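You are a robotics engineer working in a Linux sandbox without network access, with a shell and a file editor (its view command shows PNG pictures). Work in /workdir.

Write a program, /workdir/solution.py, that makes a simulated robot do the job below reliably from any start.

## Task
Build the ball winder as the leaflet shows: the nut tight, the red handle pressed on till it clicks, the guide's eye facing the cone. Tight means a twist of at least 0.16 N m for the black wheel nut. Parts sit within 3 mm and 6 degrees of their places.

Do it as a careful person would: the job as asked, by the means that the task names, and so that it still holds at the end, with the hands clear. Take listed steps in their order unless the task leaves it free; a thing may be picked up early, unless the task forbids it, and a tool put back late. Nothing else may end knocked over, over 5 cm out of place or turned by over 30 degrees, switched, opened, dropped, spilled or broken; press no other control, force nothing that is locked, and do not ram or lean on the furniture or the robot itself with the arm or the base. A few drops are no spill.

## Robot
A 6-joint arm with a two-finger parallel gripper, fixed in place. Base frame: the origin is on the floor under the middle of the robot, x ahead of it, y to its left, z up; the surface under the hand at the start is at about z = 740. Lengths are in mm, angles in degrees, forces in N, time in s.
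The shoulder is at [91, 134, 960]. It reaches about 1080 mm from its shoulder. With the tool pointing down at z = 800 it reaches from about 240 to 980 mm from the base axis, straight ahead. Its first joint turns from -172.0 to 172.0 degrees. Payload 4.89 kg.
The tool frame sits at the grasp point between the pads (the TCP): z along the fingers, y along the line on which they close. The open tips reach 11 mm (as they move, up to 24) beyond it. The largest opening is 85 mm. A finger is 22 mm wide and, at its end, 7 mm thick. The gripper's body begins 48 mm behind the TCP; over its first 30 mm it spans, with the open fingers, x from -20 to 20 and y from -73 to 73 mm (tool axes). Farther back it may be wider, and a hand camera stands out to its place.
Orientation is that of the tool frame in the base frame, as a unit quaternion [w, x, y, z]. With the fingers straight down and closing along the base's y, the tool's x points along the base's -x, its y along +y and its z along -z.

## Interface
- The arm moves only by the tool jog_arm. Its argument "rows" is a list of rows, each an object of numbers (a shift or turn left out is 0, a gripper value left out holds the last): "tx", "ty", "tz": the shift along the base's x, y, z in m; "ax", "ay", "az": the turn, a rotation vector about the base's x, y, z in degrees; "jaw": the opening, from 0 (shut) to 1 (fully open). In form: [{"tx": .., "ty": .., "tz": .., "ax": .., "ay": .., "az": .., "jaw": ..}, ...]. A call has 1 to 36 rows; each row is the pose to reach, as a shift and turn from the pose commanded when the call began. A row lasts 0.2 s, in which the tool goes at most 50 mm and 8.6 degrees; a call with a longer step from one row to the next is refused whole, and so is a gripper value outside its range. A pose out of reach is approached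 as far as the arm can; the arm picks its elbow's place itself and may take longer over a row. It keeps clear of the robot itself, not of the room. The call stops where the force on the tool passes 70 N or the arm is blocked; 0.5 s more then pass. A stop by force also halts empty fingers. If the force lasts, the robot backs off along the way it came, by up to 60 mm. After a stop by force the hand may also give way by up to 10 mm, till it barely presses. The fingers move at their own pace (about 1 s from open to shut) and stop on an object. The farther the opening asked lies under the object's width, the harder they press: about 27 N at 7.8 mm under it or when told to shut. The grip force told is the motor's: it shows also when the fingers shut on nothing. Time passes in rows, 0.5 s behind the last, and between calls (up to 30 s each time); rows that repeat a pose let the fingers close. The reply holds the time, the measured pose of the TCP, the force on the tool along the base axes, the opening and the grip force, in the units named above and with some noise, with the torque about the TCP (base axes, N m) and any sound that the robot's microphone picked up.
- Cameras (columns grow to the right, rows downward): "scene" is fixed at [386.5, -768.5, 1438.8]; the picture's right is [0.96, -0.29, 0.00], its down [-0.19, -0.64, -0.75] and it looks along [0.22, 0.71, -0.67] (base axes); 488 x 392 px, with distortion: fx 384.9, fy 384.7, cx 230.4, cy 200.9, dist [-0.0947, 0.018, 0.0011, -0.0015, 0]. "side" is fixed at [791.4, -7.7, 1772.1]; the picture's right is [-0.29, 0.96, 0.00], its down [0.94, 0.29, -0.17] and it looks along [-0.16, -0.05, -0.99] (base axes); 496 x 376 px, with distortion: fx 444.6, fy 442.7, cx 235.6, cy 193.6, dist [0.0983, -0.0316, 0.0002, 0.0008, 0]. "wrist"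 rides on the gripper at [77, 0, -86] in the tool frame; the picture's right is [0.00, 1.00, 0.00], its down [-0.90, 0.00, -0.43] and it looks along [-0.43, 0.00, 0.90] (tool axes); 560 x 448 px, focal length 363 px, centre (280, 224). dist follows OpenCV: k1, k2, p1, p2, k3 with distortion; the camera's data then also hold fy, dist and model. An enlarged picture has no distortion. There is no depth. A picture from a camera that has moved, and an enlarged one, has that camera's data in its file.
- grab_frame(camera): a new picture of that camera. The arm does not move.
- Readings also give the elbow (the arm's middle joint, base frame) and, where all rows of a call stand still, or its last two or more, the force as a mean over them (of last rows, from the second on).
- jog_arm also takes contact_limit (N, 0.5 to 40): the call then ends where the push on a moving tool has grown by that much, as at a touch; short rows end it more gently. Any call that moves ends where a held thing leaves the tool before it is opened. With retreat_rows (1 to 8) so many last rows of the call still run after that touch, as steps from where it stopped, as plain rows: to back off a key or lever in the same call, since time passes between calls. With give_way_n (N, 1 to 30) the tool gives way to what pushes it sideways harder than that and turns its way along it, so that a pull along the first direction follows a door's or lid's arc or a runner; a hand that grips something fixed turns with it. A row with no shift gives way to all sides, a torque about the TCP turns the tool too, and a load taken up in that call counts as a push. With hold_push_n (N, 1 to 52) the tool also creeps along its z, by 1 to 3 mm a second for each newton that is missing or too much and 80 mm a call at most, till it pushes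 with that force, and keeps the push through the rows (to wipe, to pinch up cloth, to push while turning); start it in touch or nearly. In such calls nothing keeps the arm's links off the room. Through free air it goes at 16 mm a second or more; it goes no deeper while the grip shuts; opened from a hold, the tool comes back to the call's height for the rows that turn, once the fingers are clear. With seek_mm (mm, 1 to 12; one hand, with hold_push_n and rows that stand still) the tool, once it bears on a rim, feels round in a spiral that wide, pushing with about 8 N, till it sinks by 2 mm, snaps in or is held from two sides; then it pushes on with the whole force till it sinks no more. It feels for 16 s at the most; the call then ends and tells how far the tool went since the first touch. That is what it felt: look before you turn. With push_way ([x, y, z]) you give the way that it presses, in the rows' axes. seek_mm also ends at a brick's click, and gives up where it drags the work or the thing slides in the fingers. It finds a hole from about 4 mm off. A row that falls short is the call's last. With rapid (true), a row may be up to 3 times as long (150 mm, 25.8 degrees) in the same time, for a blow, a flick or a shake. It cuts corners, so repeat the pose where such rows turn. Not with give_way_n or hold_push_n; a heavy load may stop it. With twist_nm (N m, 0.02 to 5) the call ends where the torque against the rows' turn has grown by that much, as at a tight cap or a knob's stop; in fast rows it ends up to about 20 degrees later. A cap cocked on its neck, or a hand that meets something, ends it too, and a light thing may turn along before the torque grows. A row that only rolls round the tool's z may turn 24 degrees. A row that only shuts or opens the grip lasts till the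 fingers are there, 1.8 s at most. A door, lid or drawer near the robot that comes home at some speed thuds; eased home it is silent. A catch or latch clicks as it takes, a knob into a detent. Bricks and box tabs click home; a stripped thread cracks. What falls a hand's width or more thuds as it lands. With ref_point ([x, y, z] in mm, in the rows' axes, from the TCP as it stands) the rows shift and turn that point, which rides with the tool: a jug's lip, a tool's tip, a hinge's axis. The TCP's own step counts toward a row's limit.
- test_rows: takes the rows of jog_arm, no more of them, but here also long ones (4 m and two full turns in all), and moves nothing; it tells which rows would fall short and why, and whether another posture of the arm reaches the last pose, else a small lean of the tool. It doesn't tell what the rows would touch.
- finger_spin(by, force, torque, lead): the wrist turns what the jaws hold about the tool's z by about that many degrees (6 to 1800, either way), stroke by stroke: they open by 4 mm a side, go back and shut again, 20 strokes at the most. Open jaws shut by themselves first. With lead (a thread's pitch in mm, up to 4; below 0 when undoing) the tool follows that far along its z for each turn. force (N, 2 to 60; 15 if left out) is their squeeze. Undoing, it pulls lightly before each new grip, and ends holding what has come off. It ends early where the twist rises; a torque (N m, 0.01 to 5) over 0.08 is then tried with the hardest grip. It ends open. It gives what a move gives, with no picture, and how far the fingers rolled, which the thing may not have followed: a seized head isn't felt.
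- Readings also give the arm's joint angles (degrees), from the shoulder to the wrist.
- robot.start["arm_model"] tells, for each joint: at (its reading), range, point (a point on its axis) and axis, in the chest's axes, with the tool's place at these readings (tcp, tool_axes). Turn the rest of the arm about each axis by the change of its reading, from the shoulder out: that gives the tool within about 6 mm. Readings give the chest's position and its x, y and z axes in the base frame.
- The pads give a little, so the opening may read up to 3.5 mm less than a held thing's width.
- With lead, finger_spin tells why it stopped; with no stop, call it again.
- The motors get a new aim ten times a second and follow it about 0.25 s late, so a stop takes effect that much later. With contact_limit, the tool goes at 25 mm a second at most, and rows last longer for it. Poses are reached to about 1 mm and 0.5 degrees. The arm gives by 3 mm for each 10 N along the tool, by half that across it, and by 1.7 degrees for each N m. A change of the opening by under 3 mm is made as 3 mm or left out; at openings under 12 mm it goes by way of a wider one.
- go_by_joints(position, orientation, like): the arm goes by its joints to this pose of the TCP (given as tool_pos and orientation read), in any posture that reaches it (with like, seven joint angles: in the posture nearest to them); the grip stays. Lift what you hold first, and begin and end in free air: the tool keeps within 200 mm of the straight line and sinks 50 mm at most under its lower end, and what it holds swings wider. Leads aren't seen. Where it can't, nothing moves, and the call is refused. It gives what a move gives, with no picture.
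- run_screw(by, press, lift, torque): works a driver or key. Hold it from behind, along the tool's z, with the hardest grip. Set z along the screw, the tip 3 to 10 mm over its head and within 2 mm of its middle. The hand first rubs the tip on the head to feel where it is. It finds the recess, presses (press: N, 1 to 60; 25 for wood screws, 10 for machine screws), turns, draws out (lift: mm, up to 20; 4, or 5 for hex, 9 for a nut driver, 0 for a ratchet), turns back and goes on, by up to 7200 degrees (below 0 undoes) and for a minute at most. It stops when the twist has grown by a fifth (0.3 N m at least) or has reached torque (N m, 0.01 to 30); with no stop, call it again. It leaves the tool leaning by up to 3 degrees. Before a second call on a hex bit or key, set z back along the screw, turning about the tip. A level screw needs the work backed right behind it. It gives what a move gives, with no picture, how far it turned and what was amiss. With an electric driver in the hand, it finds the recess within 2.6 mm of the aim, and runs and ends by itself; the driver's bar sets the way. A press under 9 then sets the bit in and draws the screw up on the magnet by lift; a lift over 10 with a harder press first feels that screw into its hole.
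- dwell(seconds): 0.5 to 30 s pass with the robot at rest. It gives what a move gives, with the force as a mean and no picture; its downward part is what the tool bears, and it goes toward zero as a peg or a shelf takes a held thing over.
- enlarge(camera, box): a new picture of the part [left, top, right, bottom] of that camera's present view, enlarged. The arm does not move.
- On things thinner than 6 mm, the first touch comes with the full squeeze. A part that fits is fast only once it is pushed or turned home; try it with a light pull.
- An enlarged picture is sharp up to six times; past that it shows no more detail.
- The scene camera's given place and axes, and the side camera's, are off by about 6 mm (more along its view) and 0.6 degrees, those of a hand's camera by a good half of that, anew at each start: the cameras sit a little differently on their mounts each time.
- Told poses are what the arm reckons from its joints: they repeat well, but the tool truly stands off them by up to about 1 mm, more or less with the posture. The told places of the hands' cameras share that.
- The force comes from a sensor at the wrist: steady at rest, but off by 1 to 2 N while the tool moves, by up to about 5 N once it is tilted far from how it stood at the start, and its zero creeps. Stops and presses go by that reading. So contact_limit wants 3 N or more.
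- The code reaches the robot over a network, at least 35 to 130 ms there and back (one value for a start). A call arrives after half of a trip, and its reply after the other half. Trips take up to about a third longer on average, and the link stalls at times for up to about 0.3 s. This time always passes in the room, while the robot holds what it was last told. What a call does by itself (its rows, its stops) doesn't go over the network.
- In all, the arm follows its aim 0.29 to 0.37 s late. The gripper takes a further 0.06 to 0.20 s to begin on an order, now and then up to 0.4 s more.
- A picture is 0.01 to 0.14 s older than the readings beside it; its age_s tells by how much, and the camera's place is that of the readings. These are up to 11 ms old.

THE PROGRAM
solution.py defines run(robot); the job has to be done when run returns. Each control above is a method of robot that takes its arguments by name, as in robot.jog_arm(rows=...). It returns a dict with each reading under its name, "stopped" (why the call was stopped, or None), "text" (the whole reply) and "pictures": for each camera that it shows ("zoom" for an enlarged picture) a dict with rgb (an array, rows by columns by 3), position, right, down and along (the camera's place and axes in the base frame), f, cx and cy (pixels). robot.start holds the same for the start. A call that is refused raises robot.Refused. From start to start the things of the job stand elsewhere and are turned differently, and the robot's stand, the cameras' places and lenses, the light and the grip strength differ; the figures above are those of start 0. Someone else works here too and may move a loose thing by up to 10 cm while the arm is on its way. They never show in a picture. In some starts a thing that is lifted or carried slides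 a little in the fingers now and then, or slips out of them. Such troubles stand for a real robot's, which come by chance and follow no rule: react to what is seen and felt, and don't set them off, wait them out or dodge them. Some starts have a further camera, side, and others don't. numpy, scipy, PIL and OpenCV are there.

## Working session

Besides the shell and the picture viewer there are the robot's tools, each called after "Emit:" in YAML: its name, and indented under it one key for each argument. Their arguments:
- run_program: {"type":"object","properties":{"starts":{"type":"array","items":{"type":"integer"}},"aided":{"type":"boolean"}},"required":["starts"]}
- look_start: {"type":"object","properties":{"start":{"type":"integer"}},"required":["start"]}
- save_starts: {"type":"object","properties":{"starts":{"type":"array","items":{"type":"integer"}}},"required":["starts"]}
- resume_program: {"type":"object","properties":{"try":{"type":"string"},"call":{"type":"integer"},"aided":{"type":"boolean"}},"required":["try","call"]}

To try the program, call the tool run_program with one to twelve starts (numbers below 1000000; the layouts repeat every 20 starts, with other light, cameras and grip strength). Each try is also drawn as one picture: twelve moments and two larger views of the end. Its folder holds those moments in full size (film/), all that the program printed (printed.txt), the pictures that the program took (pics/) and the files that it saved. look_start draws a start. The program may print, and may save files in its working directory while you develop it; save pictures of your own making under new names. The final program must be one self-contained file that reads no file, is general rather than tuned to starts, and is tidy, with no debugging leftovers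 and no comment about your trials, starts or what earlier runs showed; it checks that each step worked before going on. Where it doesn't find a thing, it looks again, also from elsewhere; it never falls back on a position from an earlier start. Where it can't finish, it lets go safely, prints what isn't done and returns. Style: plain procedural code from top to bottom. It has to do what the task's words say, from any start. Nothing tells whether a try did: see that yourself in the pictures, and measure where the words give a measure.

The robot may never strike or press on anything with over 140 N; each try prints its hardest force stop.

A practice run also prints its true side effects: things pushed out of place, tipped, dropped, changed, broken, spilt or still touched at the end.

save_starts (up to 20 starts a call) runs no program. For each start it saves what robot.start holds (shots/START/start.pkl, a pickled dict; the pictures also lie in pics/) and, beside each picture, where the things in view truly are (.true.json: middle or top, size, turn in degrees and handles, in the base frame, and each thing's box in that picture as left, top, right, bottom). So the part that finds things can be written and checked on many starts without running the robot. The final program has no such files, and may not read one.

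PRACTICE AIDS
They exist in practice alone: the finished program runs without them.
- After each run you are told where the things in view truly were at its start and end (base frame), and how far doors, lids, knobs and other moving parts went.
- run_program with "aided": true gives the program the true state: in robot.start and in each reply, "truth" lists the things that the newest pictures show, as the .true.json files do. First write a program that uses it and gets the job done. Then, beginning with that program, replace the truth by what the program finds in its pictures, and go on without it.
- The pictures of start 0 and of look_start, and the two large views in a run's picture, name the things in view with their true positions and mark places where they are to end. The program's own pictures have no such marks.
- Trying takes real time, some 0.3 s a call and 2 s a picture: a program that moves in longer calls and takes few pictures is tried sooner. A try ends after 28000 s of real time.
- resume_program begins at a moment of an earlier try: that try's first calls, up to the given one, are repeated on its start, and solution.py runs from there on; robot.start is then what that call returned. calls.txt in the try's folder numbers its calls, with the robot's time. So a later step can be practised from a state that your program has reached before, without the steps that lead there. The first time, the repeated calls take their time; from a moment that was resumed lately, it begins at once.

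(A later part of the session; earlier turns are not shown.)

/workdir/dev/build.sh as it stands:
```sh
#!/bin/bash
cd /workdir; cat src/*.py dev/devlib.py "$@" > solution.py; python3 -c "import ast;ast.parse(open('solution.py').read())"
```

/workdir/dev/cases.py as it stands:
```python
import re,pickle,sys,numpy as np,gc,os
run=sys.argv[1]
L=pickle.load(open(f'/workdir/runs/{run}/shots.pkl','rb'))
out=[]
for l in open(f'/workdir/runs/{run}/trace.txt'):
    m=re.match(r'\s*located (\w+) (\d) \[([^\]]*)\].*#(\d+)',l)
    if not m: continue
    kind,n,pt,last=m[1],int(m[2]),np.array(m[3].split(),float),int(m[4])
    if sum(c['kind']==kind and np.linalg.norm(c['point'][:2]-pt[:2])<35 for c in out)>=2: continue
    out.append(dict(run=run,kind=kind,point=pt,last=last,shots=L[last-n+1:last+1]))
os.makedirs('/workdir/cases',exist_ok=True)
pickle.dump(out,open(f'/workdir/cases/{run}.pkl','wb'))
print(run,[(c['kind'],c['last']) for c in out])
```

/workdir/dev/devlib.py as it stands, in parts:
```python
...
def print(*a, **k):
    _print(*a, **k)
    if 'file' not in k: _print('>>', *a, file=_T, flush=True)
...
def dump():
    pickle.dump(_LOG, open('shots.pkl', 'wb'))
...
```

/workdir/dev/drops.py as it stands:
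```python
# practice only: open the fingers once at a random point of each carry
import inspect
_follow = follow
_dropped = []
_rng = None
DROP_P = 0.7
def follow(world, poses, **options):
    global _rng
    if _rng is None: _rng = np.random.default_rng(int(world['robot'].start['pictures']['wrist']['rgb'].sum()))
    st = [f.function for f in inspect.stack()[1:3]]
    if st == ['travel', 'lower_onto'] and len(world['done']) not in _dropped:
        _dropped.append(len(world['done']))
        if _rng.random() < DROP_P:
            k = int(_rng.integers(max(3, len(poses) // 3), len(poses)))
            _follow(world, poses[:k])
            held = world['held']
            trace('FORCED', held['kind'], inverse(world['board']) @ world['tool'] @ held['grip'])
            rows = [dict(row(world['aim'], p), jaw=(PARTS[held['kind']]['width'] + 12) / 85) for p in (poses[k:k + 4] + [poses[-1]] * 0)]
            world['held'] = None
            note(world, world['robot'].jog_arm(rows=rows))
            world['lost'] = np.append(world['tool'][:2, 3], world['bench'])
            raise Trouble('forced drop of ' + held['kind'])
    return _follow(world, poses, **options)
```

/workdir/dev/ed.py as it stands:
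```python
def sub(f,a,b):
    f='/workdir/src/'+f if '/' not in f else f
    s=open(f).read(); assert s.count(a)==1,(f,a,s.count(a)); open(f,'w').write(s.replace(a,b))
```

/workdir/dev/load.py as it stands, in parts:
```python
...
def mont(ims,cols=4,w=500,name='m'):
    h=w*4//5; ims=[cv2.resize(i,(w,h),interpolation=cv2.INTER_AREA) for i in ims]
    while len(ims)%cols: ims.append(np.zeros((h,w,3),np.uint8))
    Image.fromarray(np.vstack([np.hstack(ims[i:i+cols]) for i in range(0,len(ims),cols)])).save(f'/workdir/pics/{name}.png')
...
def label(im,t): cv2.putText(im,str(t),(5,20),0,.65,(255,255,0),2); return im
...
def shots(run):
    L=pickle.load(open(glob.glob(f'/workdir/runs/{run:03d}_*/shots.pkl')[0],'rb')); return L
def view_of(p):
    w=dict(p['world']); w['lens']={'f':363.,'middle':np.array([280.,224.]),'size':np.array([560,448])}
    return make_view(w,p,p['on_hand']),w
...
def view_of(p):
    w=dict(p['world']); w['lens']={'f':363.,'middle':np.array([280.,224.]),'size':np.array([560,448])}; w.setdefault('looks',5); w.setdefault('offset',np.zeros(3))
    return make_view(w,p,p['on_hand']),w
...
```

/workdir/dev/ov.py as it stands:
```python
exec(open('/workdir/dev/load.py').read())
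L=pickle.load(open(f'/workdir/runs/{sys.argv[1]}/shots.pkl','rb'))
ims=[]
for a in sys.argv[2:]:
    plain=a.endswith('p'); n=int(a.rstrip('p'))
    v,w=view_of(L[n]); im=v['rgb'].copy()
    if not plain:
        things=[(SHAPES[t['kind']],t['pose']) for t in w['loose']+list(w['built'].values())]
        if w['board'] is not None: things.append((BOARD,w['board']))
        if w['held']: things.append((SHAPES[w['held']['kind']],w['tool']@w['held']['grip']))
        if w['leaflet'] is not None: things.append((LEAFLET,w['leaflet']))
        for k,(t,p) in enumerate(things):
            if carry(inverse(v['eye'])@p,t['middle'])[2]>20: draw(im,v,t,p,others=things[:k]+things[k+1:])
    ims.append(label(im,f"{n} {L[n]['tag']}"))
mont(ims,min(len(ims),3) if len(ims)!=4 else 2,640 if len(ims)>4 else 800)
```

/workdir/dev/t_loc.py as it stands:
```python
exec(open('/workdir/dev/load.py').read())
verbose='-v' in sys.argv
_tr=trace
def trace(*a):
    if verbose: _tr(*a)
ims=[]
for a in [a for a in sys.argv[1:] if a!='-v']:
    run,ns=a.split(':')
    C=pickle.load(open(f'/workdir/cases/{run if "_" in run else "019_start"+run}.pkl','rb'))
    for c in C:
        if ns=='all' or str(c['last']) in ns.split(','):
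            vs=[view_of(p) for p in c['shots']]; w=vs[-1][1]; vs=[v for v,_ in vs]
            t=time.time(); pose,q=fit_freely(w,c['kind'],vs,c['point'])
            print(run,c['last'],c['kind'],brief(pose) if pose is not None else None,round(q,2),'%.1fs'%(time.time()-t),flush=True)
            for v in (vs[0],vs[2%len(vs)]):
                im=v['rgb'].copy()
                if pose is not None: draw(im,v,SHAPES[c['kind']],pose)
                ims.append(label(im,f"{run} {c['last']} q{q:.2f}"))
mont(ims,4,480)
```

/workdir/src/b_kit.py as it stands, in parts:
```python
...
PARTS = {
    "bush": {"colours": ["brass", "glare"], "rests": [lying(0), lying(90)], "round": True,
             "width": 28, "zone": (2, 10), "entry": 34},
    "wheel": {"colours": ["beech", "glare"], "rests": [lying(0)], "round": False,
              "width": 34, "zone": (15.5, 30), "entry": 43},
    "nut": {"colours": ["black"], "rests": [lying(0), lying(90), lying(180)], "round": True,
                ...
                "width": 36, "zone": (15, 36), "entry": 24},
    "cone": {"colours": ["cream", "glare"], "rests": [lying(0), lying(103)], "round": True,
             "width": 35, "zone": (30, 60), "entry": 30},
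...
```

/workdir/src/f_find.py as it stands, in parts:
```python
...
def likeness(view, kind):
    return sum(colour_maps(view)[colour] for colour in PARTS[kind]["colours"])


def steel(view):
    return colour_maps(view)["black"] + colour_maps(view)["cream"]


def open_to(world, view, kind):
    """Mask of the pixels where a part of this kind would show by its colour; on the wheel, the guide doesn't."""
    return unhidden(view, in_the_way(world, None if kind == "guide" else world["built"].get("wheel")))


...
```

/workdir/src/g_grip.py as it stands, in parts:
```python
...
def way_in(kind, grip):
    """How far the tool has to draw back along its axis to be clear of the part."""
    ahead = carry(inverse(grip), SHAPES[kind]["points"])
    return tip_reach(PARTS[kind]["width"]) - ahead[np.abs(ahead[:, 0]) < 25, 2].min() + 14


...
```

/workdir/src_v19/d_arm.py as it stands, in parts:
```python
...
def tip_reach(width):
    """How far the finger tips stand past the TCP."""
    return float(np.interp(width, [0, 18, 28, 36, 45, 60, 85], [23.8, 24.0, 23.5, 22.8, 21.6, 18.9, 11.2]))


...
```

```bash
cd /workdir; python3 - <<'E'
exec(open('dev/ed.py').read())
sub('g_grip.py','''    return tip_reach(PARTS[kind]["width"]) - ahead[np.abs(ahead[:, 0]) < 25, 2].min() + 14
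''','''    aside = np.abs(ahead[:, 0])
    return tip_reach(PARTS[kind]["width"]) - ahead[aside <= max(25, aside.min()), 2].min() + 14
''')
E
(timeout 570 python3 dev/t_cover.py 1 40 spindle cone > /tmp/c1.txt 2>&1 &) ; timeout 570 python3 dev/t_cover.py 2 40 handle guide nut > /tmp/c2.txt 2>&1; sleep 5; cat /tmp/c1.txt /tmp/c2.txt
```

```text
nogrip spindle [876.19 123.95 758.29 | yaw -167.8 tilt 90.0>102] [92.21 89.57 0.06 | yaw -167.8 tilt 90.0>102] 12s
nogrip spindle [713.39 62.40 775.36 | yaw -95.9 tilt 90.0>-6] [-71.14 28.62 18.06 | yaw -96.0 tilt 90.0>-6] 12s
crowded handle [737.04 -126.64 739.30 | yaw -38.8 tilt 0.0>0] [-47.83 -160.46 -18.00 | yaw -38.9 tilt 0.0>-128] 10s
nogrip handle [808.93 -54.10 792.25 | yaw -119.3 tilt 88.0>-119] [25.10 -88.52 34.03 | yaw -119.2 tilt 88.0>-119] 2s
nogrip nut [856.82 -148.84 772.03 | yaw 50.7 tilt 180.0>-129] [23.83 -135.04 14.00 | yaw 50.9 tilt 180.0>47] 1s
nogrip handle [784.34 -81.43 792.06 | yaw -39.0 tilt 88.0>-39] [-48.91 -67.90 34.03 | yaw -38.8 tilt 88.0>-39] 2s
nogrip guide [815.98 102.11 766.25 | yaw 177.4 tilt 90.0>177] [31.52 68.14 8.95 | yaw 52.0 tilt 90.0>177] 3s
nogrip guide [755.98 124.86 749.37 | yaw -7.2 tilt 87.0>-97] [-78.05 138.28 -8.66 | yaw -7.0 tilt 87.0>-97] 3s
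nogrip guide [926.16 66.12 766.98 | yaw 162.7 tilt 90.0>163] [92.35 80.20 8.95 | yaw 47.2 tilt 90.0>163] 2s
nogrip guide [774.87 151.79 766.25 | yaw -110.7 tilt 90.0>-111] [-9.50 117.90 8.95 | yaw 52.0 tilt 90.0>-111] 2s
nogrip guide [697.79 -125.75 748.64 | yaw 169.6 tilt 87.0>80] [-87.08 -159.50 -8.66 | yaw 169.5 tilt 87.0>79] 2s
nogrip handle [713.87 14.79 751.25 | yaw -146.0 tilt 88.0>-146] [-70.01 -19.72 -6.97 | yaw -145.9 tilt 88.0>-146] 2s
('guide', 0) {'direct': 13}
('guide', 87) {'direct': 5, 'nogrip': 2}
('guide', 90) {'direct': 7, 'nogrip': 3}
('handle', 0) {'crowded': 1, 'direct': 9}
('handle', 88) {'nogrip': 3, 'direct': 7, 'aside': 1}
('handle', 180) {'aside': 14}
('nut', 0) {'direct': 11}
('nut', 90) {'aside': 11, 'two': 2}
('nut', 180) {'two': 15, 'nogrip': 1}
```

```bash
cd /workdir; cat /tmp/c1.txt | tail -5; rm -f runs/019_start*/shots.pkl; sed -i 's/DROP_P = 0.7/DROP_P = 0.45/' dev/drops.py; dev/build.sh dev/drops.py
```

```text
nogrip spindle [876.19 123.95 758.29 | yaw -167.8 tilt 90.0>102] [92.21 89.57 0.06 | yaw -167.8 tilt 90.0>102] 12s
nogrip spindle [713.39 62.40 775.36 | yaw -95.9 tilt 90.0>-6] [-71.14 28.62 18.06 | yaw -96.0 tilt 90.0>-6] 12s
```

Emit:
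run_program:
  starts: [0,1,3,6]

```text
start 0: the program ran to its end; ended at 1208 s after 535 calls; force stops 0; side effects: none; picture: runs/021_start0/film.png
truly, at the start (base frame, mm): brass bush middle [578.0, 59.0, 745.0], turned 63.0 degrees; brass bush middle [583.0, -23.0, 745.0], turned -66.0 degrees; drive wheel middle [716.0, -284.0, 758.0], turned -77.0 degrees; slanted spindle head middle [692.0, 194.0, 776.0], turned 133.0 degrees; winding cone middle [774.0, 204.0, 783.0], turned -100.0 degrees; yarn guide middle [565.0, -362.0, 796.0], turned 37.0 degrees; black wheel nut middle [545.0, -132.0, 747.0], turned -123.0 degrees; red crank handle middle [509.0, -428.0, 752.0], turned -106.0 degrees; ball winder leaflet middle [991.0, -3.0, 873.0], turned -85.0 degrees
truly, at the end (base frame, mm): brass bush middle [734.0, -120.0, 763.0], turned 51.0 degrees; brass bush middle [734.0, -31.0, 763.0], turned -66.0 degrees; drive wheel middle [734.0, -120.0, 786.0], turned -90.0 degrees; slanted spindle head middle [734.0, -31.0, 804.0], turned -90.0 degrees; winding cone middle [680.0, 208.0, 764.0], turned -51.0 degrees; yarn guide middle [565.0, -362.0, 796.0], turned 37.0 degrees; black wheel nut middle [734.0, -120.0, 806.0], turned -104.0 degrees; red crank handle middle [509.0, -428.0, 752.0], turned -106.0 degrees; drilled offcut middle [694.0, -455.0, 751.0], turned -90.0 degrees
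Trouble: forced drop of bush.
Trouble: the wheel has slipped out of the fingers.
Trouble: forced drop of nut.
Trouble: forced drop of spindle.
Trouble: forced drop of cone.
Trouble: no cone is to be seen.
Trouble: no cone is to be seen.
Trouble: no cone is to be seen.
Trouble: no cone is to be seen.
Not done: cone, handle, guide.

start 1: the program ran to its end; ended at 790 s after 290 calls; force stops 0; side effects: none; picture: runs/021_start1/film.png
truly, at the start (base frame, mm): brass bush middle [875.0, 392.0, 745.0], turned -157.0 degrees; brass bush middle [667.0, 80.0, 745.0], turned 178.0 degrees; drive wheel middle [958.0, -354.0, 758.0], turned 90.0 degrees; slanted spindle head middle [869.0, -11.0, 776.0], turned 95.0 degrees; winding cone middle [730.0, 213.0, 783.0], turned -38.0 degrees; yarn guide middle [807.0, -213.0, 796.0], turned 82.0 degrees; black wheel nut middle [623.0, -150.0, 747.0], turned -155.0 degrees; red crank handle middle [571.0, -73.0, 752.0], turned -114.0 degrees
truly, at the end (base frame, mm): brass bush middle [784.0, -70.0, 763.0], turned 174.0 degrees; brass bush middle [784.0, 19.0, 763.0], turned 164.0 degrees; drive wheel middle [784.0, -70.0, 786.0], turned -89.0 degrees; slanted spindle head middle [784.0, 19.0, 804.0], turned -90.0 degrees; winding cone middle [783.0, 34.0, 850.0], turned -38.0 degrees; yarn guide middle [784.0, 102.0, 800.0], turned 90.0 degrees; black wheel nut middle [784.0, -70.0, 806.0], turned -132.0 degrees; red crank handle middle [785.0, -112.0, 808.0], turned -27.0 degrees; ball winder leaflet middle [1043.0, 46.0, 873.0], turned -101.0 degrees
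Trouble: forced drop of nut.
Trouble: the spindle is not where it was.
Trouble: forced drop of spindle.
Trouble: forced drop of handle.
Trouble: forced drop of guide.
The ball winder is built.

start 3: the program ran to its end; ended at 678 s after 244 calls; force stops 0; side effects: none; picture: runs/021_start3/film.png
truly, at the start (base frame, mm): brass bush middle [654.0, 379.0, 745.0], turned -135.0 degrees; brass bush middle [843.0, 306.0, 745.0], turned -118.0 degrees; drive wheel middle [832.0, -241.0, 758.0], turned 78.0 degrees; slanted spindle head middle [513.0, 106.0, 776.0], turned 140.0 degrees; winding cone middle [679.0, 491.0, 783.0], turned -40.0 degrees; yarn guide middle [601.0, -207.0, 796.0], turned -179.0 degrees; black wheel nut middle [603.0, 58.0, 747.0], turned 32.0 degrees; red crank handle middle [551.0, -19.0, 752.0], turned -128.0 degrees; drilled offcut middle [694.0, -305.0, 751.0], turned -90.0 degrees
truly, at the end (base frame, mm): brass bush middle [734.0, 119.0, 763.0], turned -150.0 degrees; brass bush middle [734.0, 30.0, 763.0], turned -153.0 degrees; drive wheel middle [734.0, 30.0, 786.0], turned -90.0 degrees; slanted spindle head middle [734.0, 119.0, 804.0], turned -91.0 degrees; winding cone middle [734.0, 134.0, 850.0], turned -70.0 degrees; yarn guide middle [734.0, 202.0, 800.0], turned 90.0 degrees; black wheel nut middle [734.0, 30.0, 806.0], turned 21.0 degrees; red crank handle middle [734.0, -12.0, 808.0], turned -38.0 degrees; ball winder leaflet middle [1005.0, 76.0, 873.0], turned -92.0 degrees
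Trouble: forced drop of bush.
Trouble: forced drop of nut.
Trouble: forced drop of spindle.
Trouble: forced drop of handle.
The ball winder is built.

start 6: the program ran to its end; ended at 1351 s after 589 calls; force stops 0; side effects: none; picture: runs/021_start6/film.png
truly, at the start (base frame, mm): brass bush middle [461.0, 138.0, 745.0], turned 83.0 degrees; brass bush middle [616.0, 149.0, 745.0], turned -92.0 degrees; drive wheel middle [784.0, -401.0, 758.0], turned -1.0 degrees; slanted spindle head middle [907.0, 252.0, 776.0], turned 156.0 degrees; winding cone middle [727.0, 164.0, 783.0], turned 50.0 degrees; yarn guide middle [475.0, -82.0, 796.0], turned 118.0 degrees; black wheel nut middle [446.0, -420.0, 747.0], turned 25.0 degrees; red crank handle middle [703.0, -271.0, 752.0], turned -166.0 degrees; drilled offcut middle [644.0, -455.0, 751.0], turned -90.0 degrees; ball winder leaflet middle [939.0, -43.0, 873.0], turned -96.0 degrees
truly, at the end (base frame, mm): brass bush middle [684.0, -120.0, 763.0], turned 46.0 degrees; brass bush middle [684.0, -32.0, 763.0], turned -108.0 degrees; drive wheel middle [684.0, -120.0, 786.0], turned -90.0 degrees; slanted spindle head middle [684.0, -32.0, 804.0], turned -91.0 degrees; winding cone middle [697.0, 89.0, 772.0], turned -47.0 degrees; yarn guide middle [475.0, -82.0, 796.0], turned 118.0 degrees; black wheel nut middle [684.0, -120.0, 806.0], turned 51.0 degrees; red crank handle middle [684.0, -222.0, 752.0], turned -75.0 degrees; drilled offcut middle [644.0, -455.0, 751.0], turned -90.0 degrees
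Trouble: forced drop of bush.
Trouble: forced drop of wheel.
Trouble: the wheel has slipped out of the fingers.
Trouble: forced drop of spindle.
Trouble: forced drop of cone.
Trouble: no cone is to be seen.
Trouble: no cone is to be seen.
Trouble: no cone is to be seen.
Trouble: no cone is to be seen.
Not done: cone, handle, guide.
```

```bash
cd /workdir; for s in 0 6; do echo == $s; sed -n '/FORCED cone/,$p' runs/021_start$s/trace.txt | cut -c1-170 | head -14; done; grep -E "SLIP" runs/021_*/trace.txt | cut -c1-250
```

```text
== 0
    FORCED cone [0.75 57.36 102.01 | yaw 91.4 tilt 19.6>91] #78
>> Trouble: forced drop of cone.
    F: [0.8, 0.4, -0.7] #78
    examined cone 0.6 0.07 [658.31 195.73 740.64 | yaw -0.0 tilt 0.0>165] #80
    located cone 4 [681.32 207.45 765.2 ] None 0.0 #84
    examined cone 0.4 0.15 [1039.65 177.88 740.64 | yaw -0.0 tilt 0.0>-73] #90
    located cone 0 [1014.79  195.39  765.2 ] None 0.0 #90
    examined cone 0.48 0.11 [1073.14 -179.60 740.64 | yaw -0.0 tilt 0.0>34] #94
    located cone 0 [1082.01 -165.67  765.2 ] None 0.0 #94
    examined cone 0.56 0.03 [1047.01 -186.79 740.64 | yaw 0.0 tilt 0.0>141] #107
    located cone 1 [1017.75 -207.3   765.2 ] None 0.0 #108
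>> Trouble: no cone is to be seen.
    F: [0.3, 0.4, 0.8] #111
    examined cone 0.4 0.08 [654.37 186.64 740.64 | yaw 0.0 tilt 0.0>163] #113
== 6
    FORCED cone [1.24 57.77 101.16 | yaw 90.2 tilt 19.2>90] #79
>> Trouble: forced drop of cone.
    F: [-0.4, -0.6, 0.3] #79
    examined cone 0.54 0.08 [699.17 57.02 757.05 | yaw -0.0 tilt 0.0>-93] #81
    examined cone 0.53 0.09 [700.90 55.34 757.05 | yaw -0.0 tilt 0.0>-151] #82
    located cone 4 [689.55  55.   763.61] None 0.0 #86
    examined cone 0.36 0.0 None #90
    examined cone 0.33 0.0 None #91
    located cone 4 [696.97  91.59 781.61] None 0.0 #95
    examined cone 0.49 0.11 [711.99 56.29 757.05 | yaw -0.0 tilt 0.0>113] #97
    located cone 4 [711.86  55.26 799.65] None 0.0 #101
    examined cone 0.44 0.13 [982.74 -227.49 739.05 | yaw 0.0 tilt 0.0>-78] #105
    located cone 0 [ 980.52 -259.6   763.61] None 0.0 #105
    examined cone 0.48 0.09 [989.34 -179.50 739.05 | yaw -0.0 tilt 0.0>34] #107
runs/021_start0/trace.txt:    SLIP wheel [726.85 -144.75 871.36 | yaw -90.0 tilt 6.3>67] F: [-8.7, -15.7, 30.2] | row 15: the held thing left the tool #41
runs/021_start6/trace.txt:    SLIP wheel [688.54 -259.51 790.71 | yaw -54.8 tilt 0.2>-121] F: [-0.2, -0.1, -0.1] | row 10: the held thing left the tool #49
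```

```bash
cd /workdir; python3 dev/cases.py 021_start0; python3 dev/cases.py 021_start6; sed -n '/PLAN wheel/,/SLIP/p' runs/021_start0/trace.txt | cut -c1-200 | head; cat > dev/t_col.py <<'E'
exec(open('/workdir/dev/load.py').read())
ims=[]
for a in sys.argv[1:]:
    run,n=a.split(':')
    for c in pickle.load(open(f'/workdir/cases/{run}.pkl','rb')):
        if c['last']==int(n):
            vs=[view_of(p) for p in c['shots']]; w=vs[-1][1]; vs=[v for v,_ in vs]
            ims+=[v['rgb'].copy() for v in vs]
            for v in vs:
                ims.append(np.uint8(255*np.dstack([likeness(v,c['kind']),steel(v)*0,1-open_to(w,v,c['kind'])]).clip(0,1)))
mont(ims,4,420)
E
python3 dev/t_col.py 021_start0:84 021_start6:95
```

```text
021_start0 [('bush', 32), ('wheel', 47), ('nut', 58), ('spindle', 71), ('cone', 84), ('cone', 90), ('cone', 94), ('cone', 108), ('cone', 117), ('cone', 126), ('cone', 136), ('cone', 150), ('cone', 159), ('cone', 171)]
021_start6 [('wheel', 48), ('wheel', 55), ('spindle', 71), ('cone', 86), ('cone', 95), ('cone', 101), ('cone', 105), ('cone', 107), ('cone', 123), ('cone', 141), ('cone', 151), ('cone', 153), ('cone', 169), ('cone', 234)]
    PLAN wheel 49 0 0 [717.16 -283.68 779.11 | yaw 148.3 tilt 180.0>-94] #40
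    look again wheel [ 0.28 -0.13 -0.  ] [717.44 -283.81 740.64 | yaw -76.8 tilt 0.0>114] 0.92 #41
    gripped wheel 34.1 26.5 [0.22 0.52 38.94 | yaw -135.2 tilt 179.9>-16] #41
    SLIP wheel [726.85 -144.75 871.36 | yaw -90.0 tilt 6.3>67] F: [-8.7, -15.7, 30.2] | row 15: the held thing left the tool #41
    PLAN wheel 49 0 0 [671.30 -224.54 793.45 | yaw 100.8 tilt 166.7>77] #47
    look again wheel [-0.11  0.08 -0.  ] [673.18 -215.87 756.00 | yaw -79.4 tilt 13.3>-103] 0.95 #48
    gripped wheel 34.1 26.5 [0.32 0.06 38.56 | yaw 179.9 tilt 179.6>54] #48
    in hand still [-0.19 -0.1  -0.08] [ 0.04  0.08 -0.01] 0.9 34.1 #49
    in hand slid [-0.19 -0.1  -0.09] [ 0.04  0.09 -0.02] 0.9 34.1 #49
    in hand tipped [-0.19 -0.12 -0.09] [ 0.08  0.1  -0.03] 0.9 34.1 #49
```

View /workdir/pics/m.png

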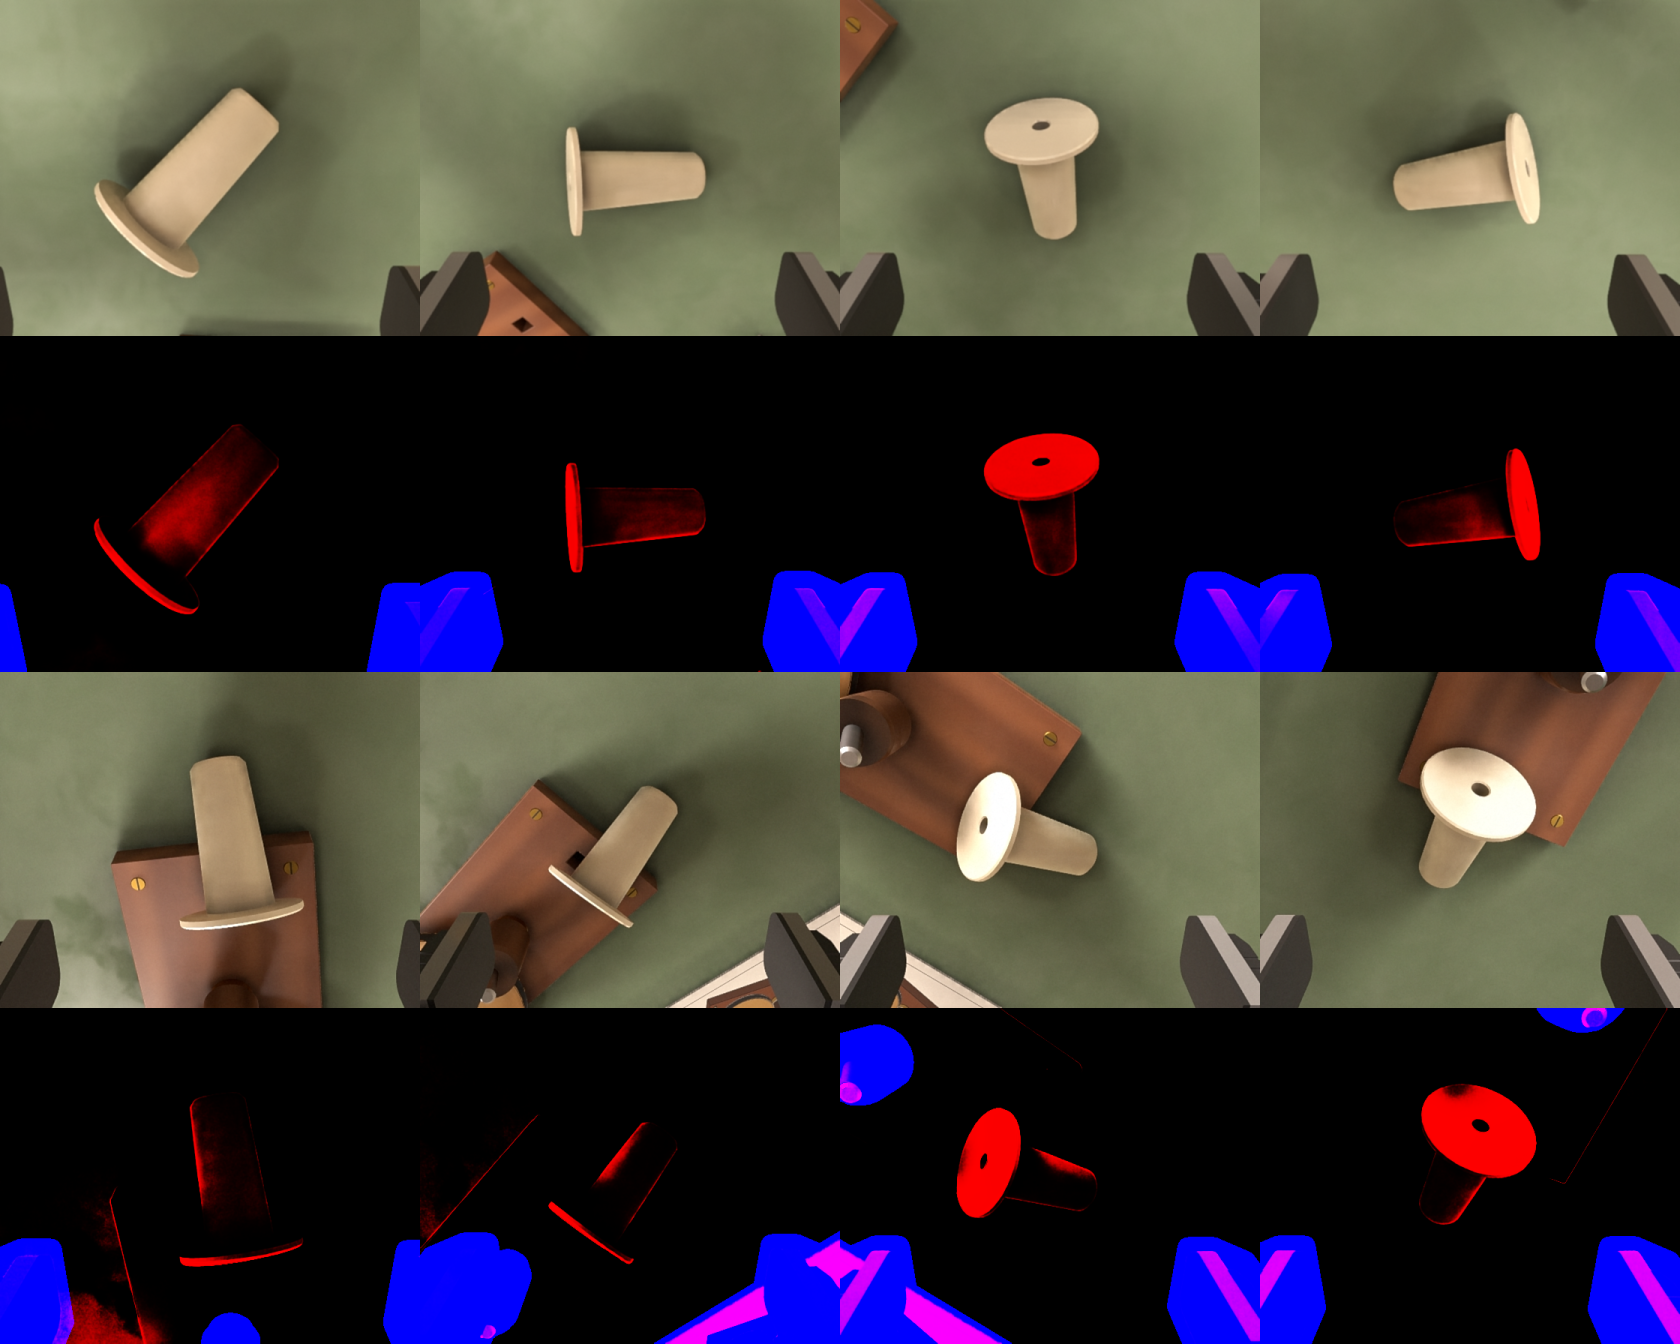

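```bash
cd /workdir; python3 - <<'E'
exec(open('dev/ed.py').read())
sub('b_kit.py','"cone": {"colours": ["cream", "glare"]','"cone": {"colours": ["cream", "pine", "glare"]')
E
python3 dev/t_loc.py 021_start0:32,47,58,71,84,108,117 021_start6:48,55,71,86,95,101; ls runs/021_start0 runs/021_start0/film; grep -n "" runs/021_start0/calls.txt | sed -n '75,100p' | cut -c1-200
```

```text
021_start0 32 bush [657.61 4.82 739.97 | yaw -45.6 tilt 3.1>158] 0.87 2.4s
021_start0 47 wheel [673.29 -215.93 756.00 | yaw -79.2 tilt 13.3>-103] 0.89 3.3s
021_start0 58 nut [558.05 -131.85 740.74 | yaw -169.4 tilt 0.3>113] 0.83 4.2s
021_start0 71 spindle [706.12 127.72 740.42 | yaw -7.8 tilt 0.2>-132] 0.76 5.0s
021_start0 84 cone [655.72 176.57 774.02 | yaw -23.4 tilt 103.1>50] 0.8 2.7s
021_start0 108 cone [1047.20 -197.25 775.18 | yaw -79.4 tilt 95.2>-174] 0.3 1.1s
021_start0 117 cone [655.93 176.65 773.97 | yaw -27.1 tilt 102.9>50] 0.81 3.1s
021_start6 48 wheel [761.17 -333.16 739.11 | yaw -23.6 tilt 0.1>164] 0.91 4.3s
021_start6 55 wheel [726.04 -306.71 739.06 | yaw -36.3 tilt 0.2>173] 0.87 4.7s
021_start6 71 spindle [688.16 193.96 755.48 | yaw 137.6 tilt 89.2>53] 0.87 4.5s
021_start6 86 cone [700.12 50.55 788.08 | yaw 32.4 tilt 115.9>94] 0.89 3.9s
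021_start6 95 cone [700.17 50.36 788.06 | yaw 29.1 tilt 116.0>94] 0.92 4.0s
021_start6 101 cone [699.99 50.42 788.42 | yaw 40.9 tilt 115.9>94] 0.88 4.2s
runs/021_start0:
calls.txt
film
film.png
pics
printed.txt
shots.pkl
solution.py
trace.txt

runs/021_start0/film:
00_0s.png
01_36s.png
02_63s.png
03_111s.png
04_162s.png
05_227s.png
06_294s.png
07_534s.png
08_746s.png
09_972s.png
10_1081s.png
11_1208s.png
75:75 142.8 s jog_arm
76:76 143.9 s jog_arm
77:77 145.6 s jog_arm
78:78 145.7 s enlarge
79:79 147.7 s jog_arm
80:80 151.6 s jog_arm
81:81 151.7 s grab_frame
82:82 153.5 s jog_arm
83:83 157.6 s jog_arm
84:84 157.7 s enlarge
85:85 160.3 s jog_arm
86:86 161.8 s jog_arm
87:87 165.7 s jog_arm
88:88 165.7 s enlarge
89:89 171.5 s jog_arm
90:90 172.8 s jog_arm
91:91 174.4 s jog_arm
92:92 174.6 s enlarge
93:93 176.2 s jog_arm
94:94 180.7 s jog_arm
95:95 180.8 s grab_frame
96:96 182.7 s jog_arm
97:97 187.0 s jog_arm
98:98 187.1 s enlarge
99:99 190.3 s jog_arm
100:100 192.4 s jog_arm
```

```bash
cd /workdir; grep -hE "SLIP" runs/01[4-9]*/trace.txt runs/01[4-6]*/printed.txt 2>/dev/null | grep -v FORCED | cut -c1-200 | head -20; cat runs/021_start0/printed.txt | head -20; python3 dev/ov.py 021_start0 41p 42p 43p 44
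```

```text
    SLIP bush [784.57 69.34 817.11 | yaw -0.1 tilt 0.4>-113] F: [-0.8, 0.1, -0.2] | row 14: the held thing left the tool #31
    SLIP guide [684.93 50.86 783.42 | yaw 90.0 tilt 0.2>24] F: [-1.0, 0.0, 0.8] | row 15: the held thing left the tool #60
    SLIP bush [160.07 689.26 797.04 | yaw 60.0 tilt 0.0>149] F: [0.0, 0.9, 0.2] | row 5: the held thing left the tool #31
    SLIP bush [667.52 8.39 793.40 | yaw -0.5 tilt 0.3>-34] F: [0.3, 0.3, 1.5] | row 9: the held thing left the tool #26
    SLIP bush [673.58 5.82 795.28 | yaw -0.5 tilt 0.1>-8] ft_force: [0.3, 0.4, 0.7] | moment: [-0.05, 0.01, -0.01] | width: 0.0 | joints allow a turn about the tool's z of: [170.0, -170.0] | stopped i
Trouble: forced drop of bush.
Trouble: the wheel has slipped out of the fingers.
Trouble: forced drop of nut.
Trouble: forced drop of spindle.
Trouble: forced drop of cone.
Trouble: no cone is to be seen.
Trouble: no cone is to be seen.
Trouble: no cone is to be seen.
Trouble: no cone is to be seen.
Not done: cone, handle, guide.
```

View /workdir/pics/m.png

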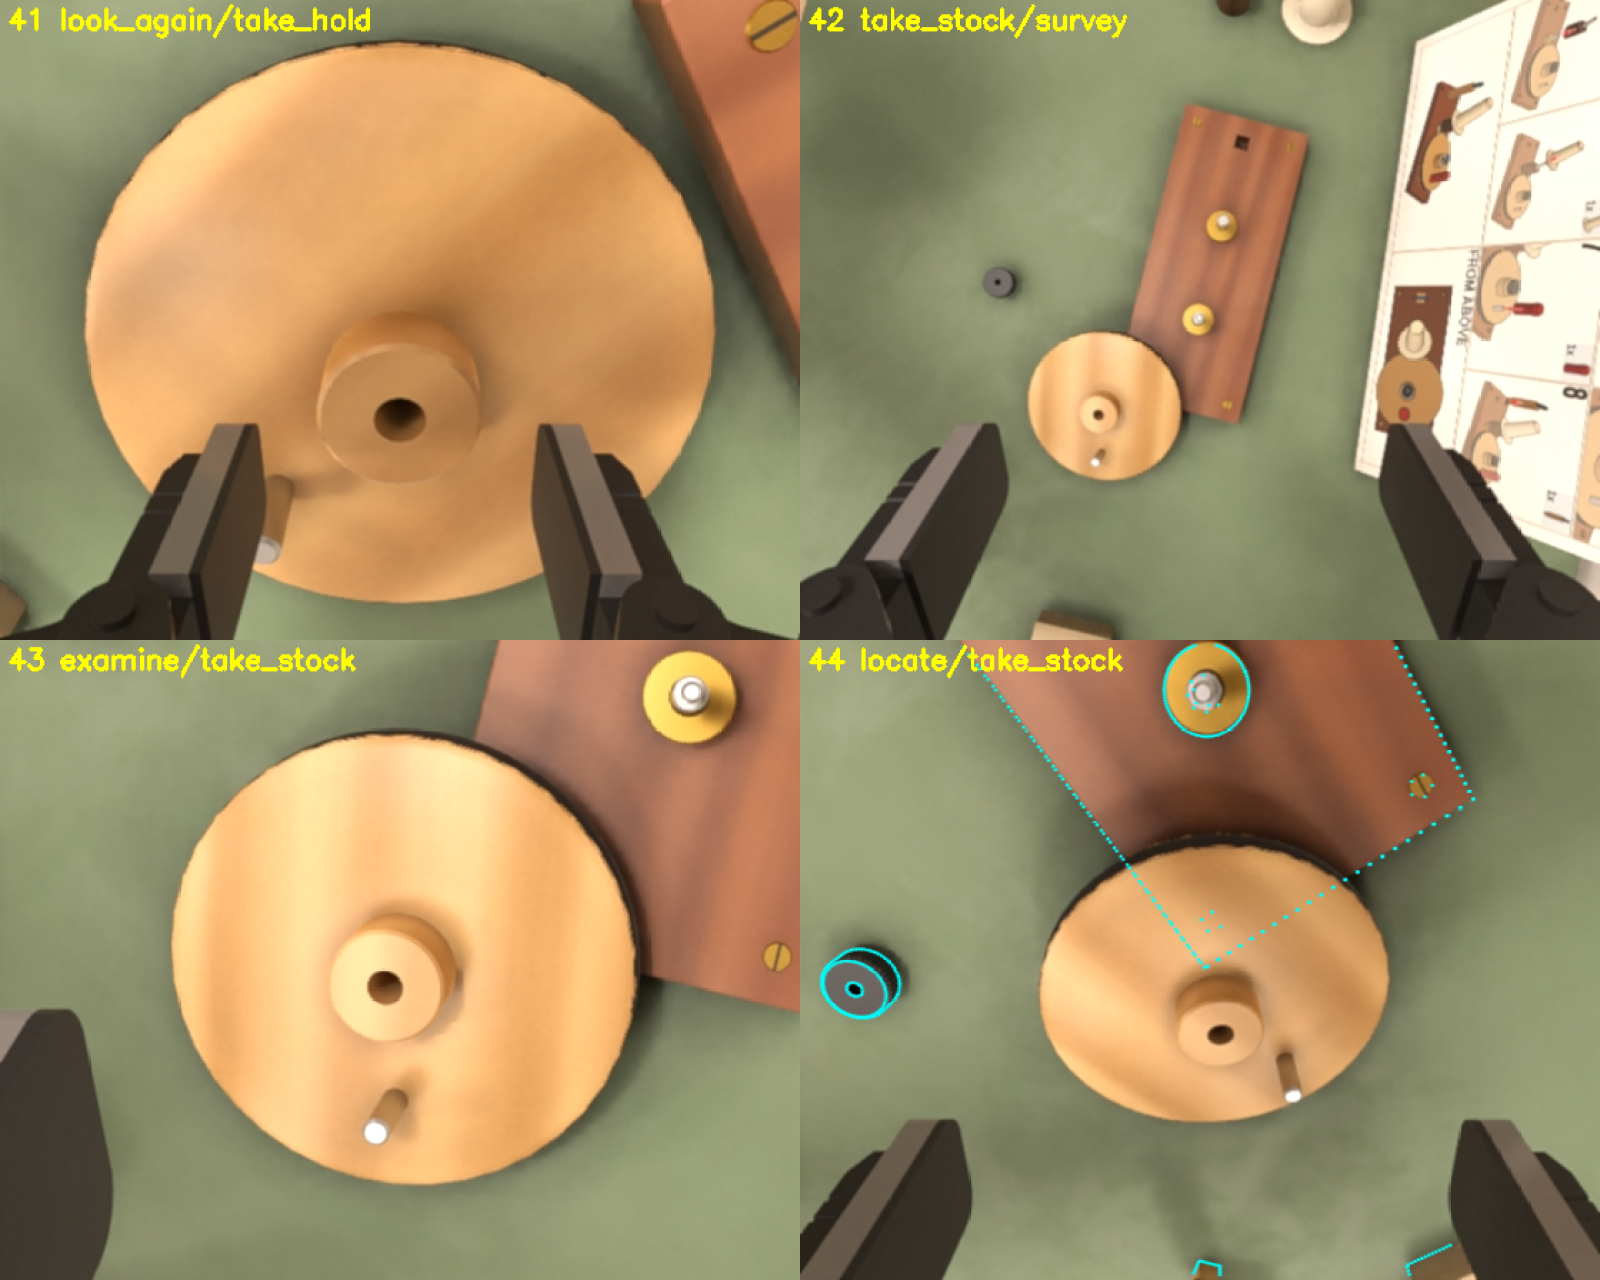

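```bash
cd /workdir; python3 - <<'E'
import pickle
L=pickle.load(open('runs/021_start0/shots.pkl','rb'))
print([ (k,L[k]['t']) for k in (40,41,42)])
pickle.dump(L[41]['world'],open('cases/w41.pkl','wb'))
E
sed -n '104,120p' runs/021_start0/calls.txt
```

```text
[(40, 180.7), (41, 187.0), (42, 202.3)]
104 202.4 s grab_frame
105 202.8 s enlarge
106 206.4 s jog_arm
107 206.4 s enlarge
108 209.2 s jog_arm
109 209.2 s enlarge
110 213.0 s jog_arm
111 213.0 s enlarge
112 216.6 s jog_arm
113 216.7 s enlarge
114 222.1 s jog_arm
115 227.4 s jog_arm
116 229.7 s jog_arm
117 229.7 s enlarge
118 233.1 s jog_arm
119 234.3 s jog_arm
120 237.5 s jog_arm
```

```bash
cd /workdir; cat > dev/x_wheel.py <<'E'
def run(robot):
    import pickle
    r = robot.start
    print(r['text'])
    print(robot.dwell(seconds=0.5)['text'])
    for cam in ('wrist','scene','side'):
        try: robot.grab_frame(camera=cam)
        except Exception as e: print(e)
    robot.enlarge(camera='scene', box=[150,60,390,252])
E
cp dev/x_wheel.py solution.py
```

```text
(no output)
```

Emit:
resume_program:
  try: "021_start0"
  call: 101

```text
start 0: the program ran to its end; ended at 198 s after 5 calls; force stops 0; side effects: bw wheel is still touched; picture: runs/022_start0/film.png
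truly, at the start (base frame, mm): brass bush middle [578.0, 59.0, 745.0], turned 63.0 degrees; brass bush middle [583.0, -23.0, 745.0], turned -66.0 degrees; drive wheel middle [716.0, -284.0, 758.0], turned -77.0 degrees; slanted spindle head middle [692.0, 194.0, 776.0], turned 133.0 degrees; winding cone middle [774.0, 204.0, 783.0], turned -100.0 degrees; yarn guide middle [565.0, -362.0, 796.0], turned 37.0 degrees; black wheel nut middle [545.0, -132.0, 747.0], turned -123.0 degrees; red crank handle middle [509.0, -428.0, 752.0], turned -106.0 degrees; ball winder leaflet middle [991.0, -3.0, 873.0], turned -85.0 degrees
truly, at the end (base frame, mm): brass bush middle [734.0, -120.0, 763.0], turned 51.0 degrees; brass bush middle [734.0, -31.0, 763.0], turned -66.0 degrees; drive wheel middle [730.0, -144.0, 878.0], turned -63.0 degrees; slanted spindle head middle [692.0, 194.0, 776.0], turned 133.0 degrees; winding cone middle [774.0, 204.0, 783.0], turned -100.0 degrees; yarn guide middle [565.0, -362.0, 796.0], turned 37.0 degrees; black wheel nut middle [545.0, -132.0, 747.0], turned -123.0 degrees; red crank handle middle [509.0, -428.0, 752.0], turned -106.0 degrees; ball winder leaflet middle [991.0, -3.0, 873.0], turned -85.0 degrees; drilled offcut middle [694.0, -455.0, 751.0], turned -90.0 degrees
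t: 197.0
tool_pos: [727.5, -141.5, 909.9]
orientation: [-0.001, 0.384, 0.921, -0.055]
ft_force: [-8.7, -15.7, 30.2]
moment: [-0.81, 0.52, 0.19]
width: 31.6
gripper_force: 13.8
joint angles: [-21.0, 31.7, 0.0, 84.2, 115.6, 96.4, 24.3]
elbow: [271.1, -72.9, 1322.0]
joints allow a turn about the tool's z of: [150.0, -200.0]
chest position: [-0.8, -0.3, 959.8]
chest axes: [[1.0, 0.0, 0.0008], [0.0, 1.0, 0.0003], [-0.0008, -0.0003, 1.0]]
stopped in row 15: the held thing left the tool; the commanded pose is now the measured one
t: 198.1
tool_pos: [730.0, -140.2, 916.9]
orientation: [0.007, 0.386, 0.921, -0.047]
ft_force: [-3.8, -11.6, 39.6]
mean force: [-4.54, -12.4, 39.28]
moment: [-0.54, 0.23, 0.04]
width: 9.6
gripper_force: 26.9
joint angles: [-21.1, 31.1, 0.0, 84.3, 116.0, 95.4, 24.2]
elbow: [267.0, -72.8, 1324.0]
chest position: [-1.0, -0.1, 959.8]
chest axes: [[1.0, 0.0, 0.0011], [0.0, 1.0, 0.0001], [-0.0011, -0.0001, 1.0]]
```

```bash
cd /workdir; ls runs/022_start0/pics; python3 - <<'E'
exec(open('/workdir/dev/load.py').read())
fs=sorted(glob.glob('/workdir/runs/022_start0/pics/*.png'))
mont([label(np.array(Image.open(f).convert('RGB')),f.split('/')[-1]) for f in fs][-4:],2,700)
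E
```

```text
128_wrist.json
128_wrist.png
129_scene.json
129_scene.png
130_side.json
130_side.png
131_zoom.json
131_zoom.png
```

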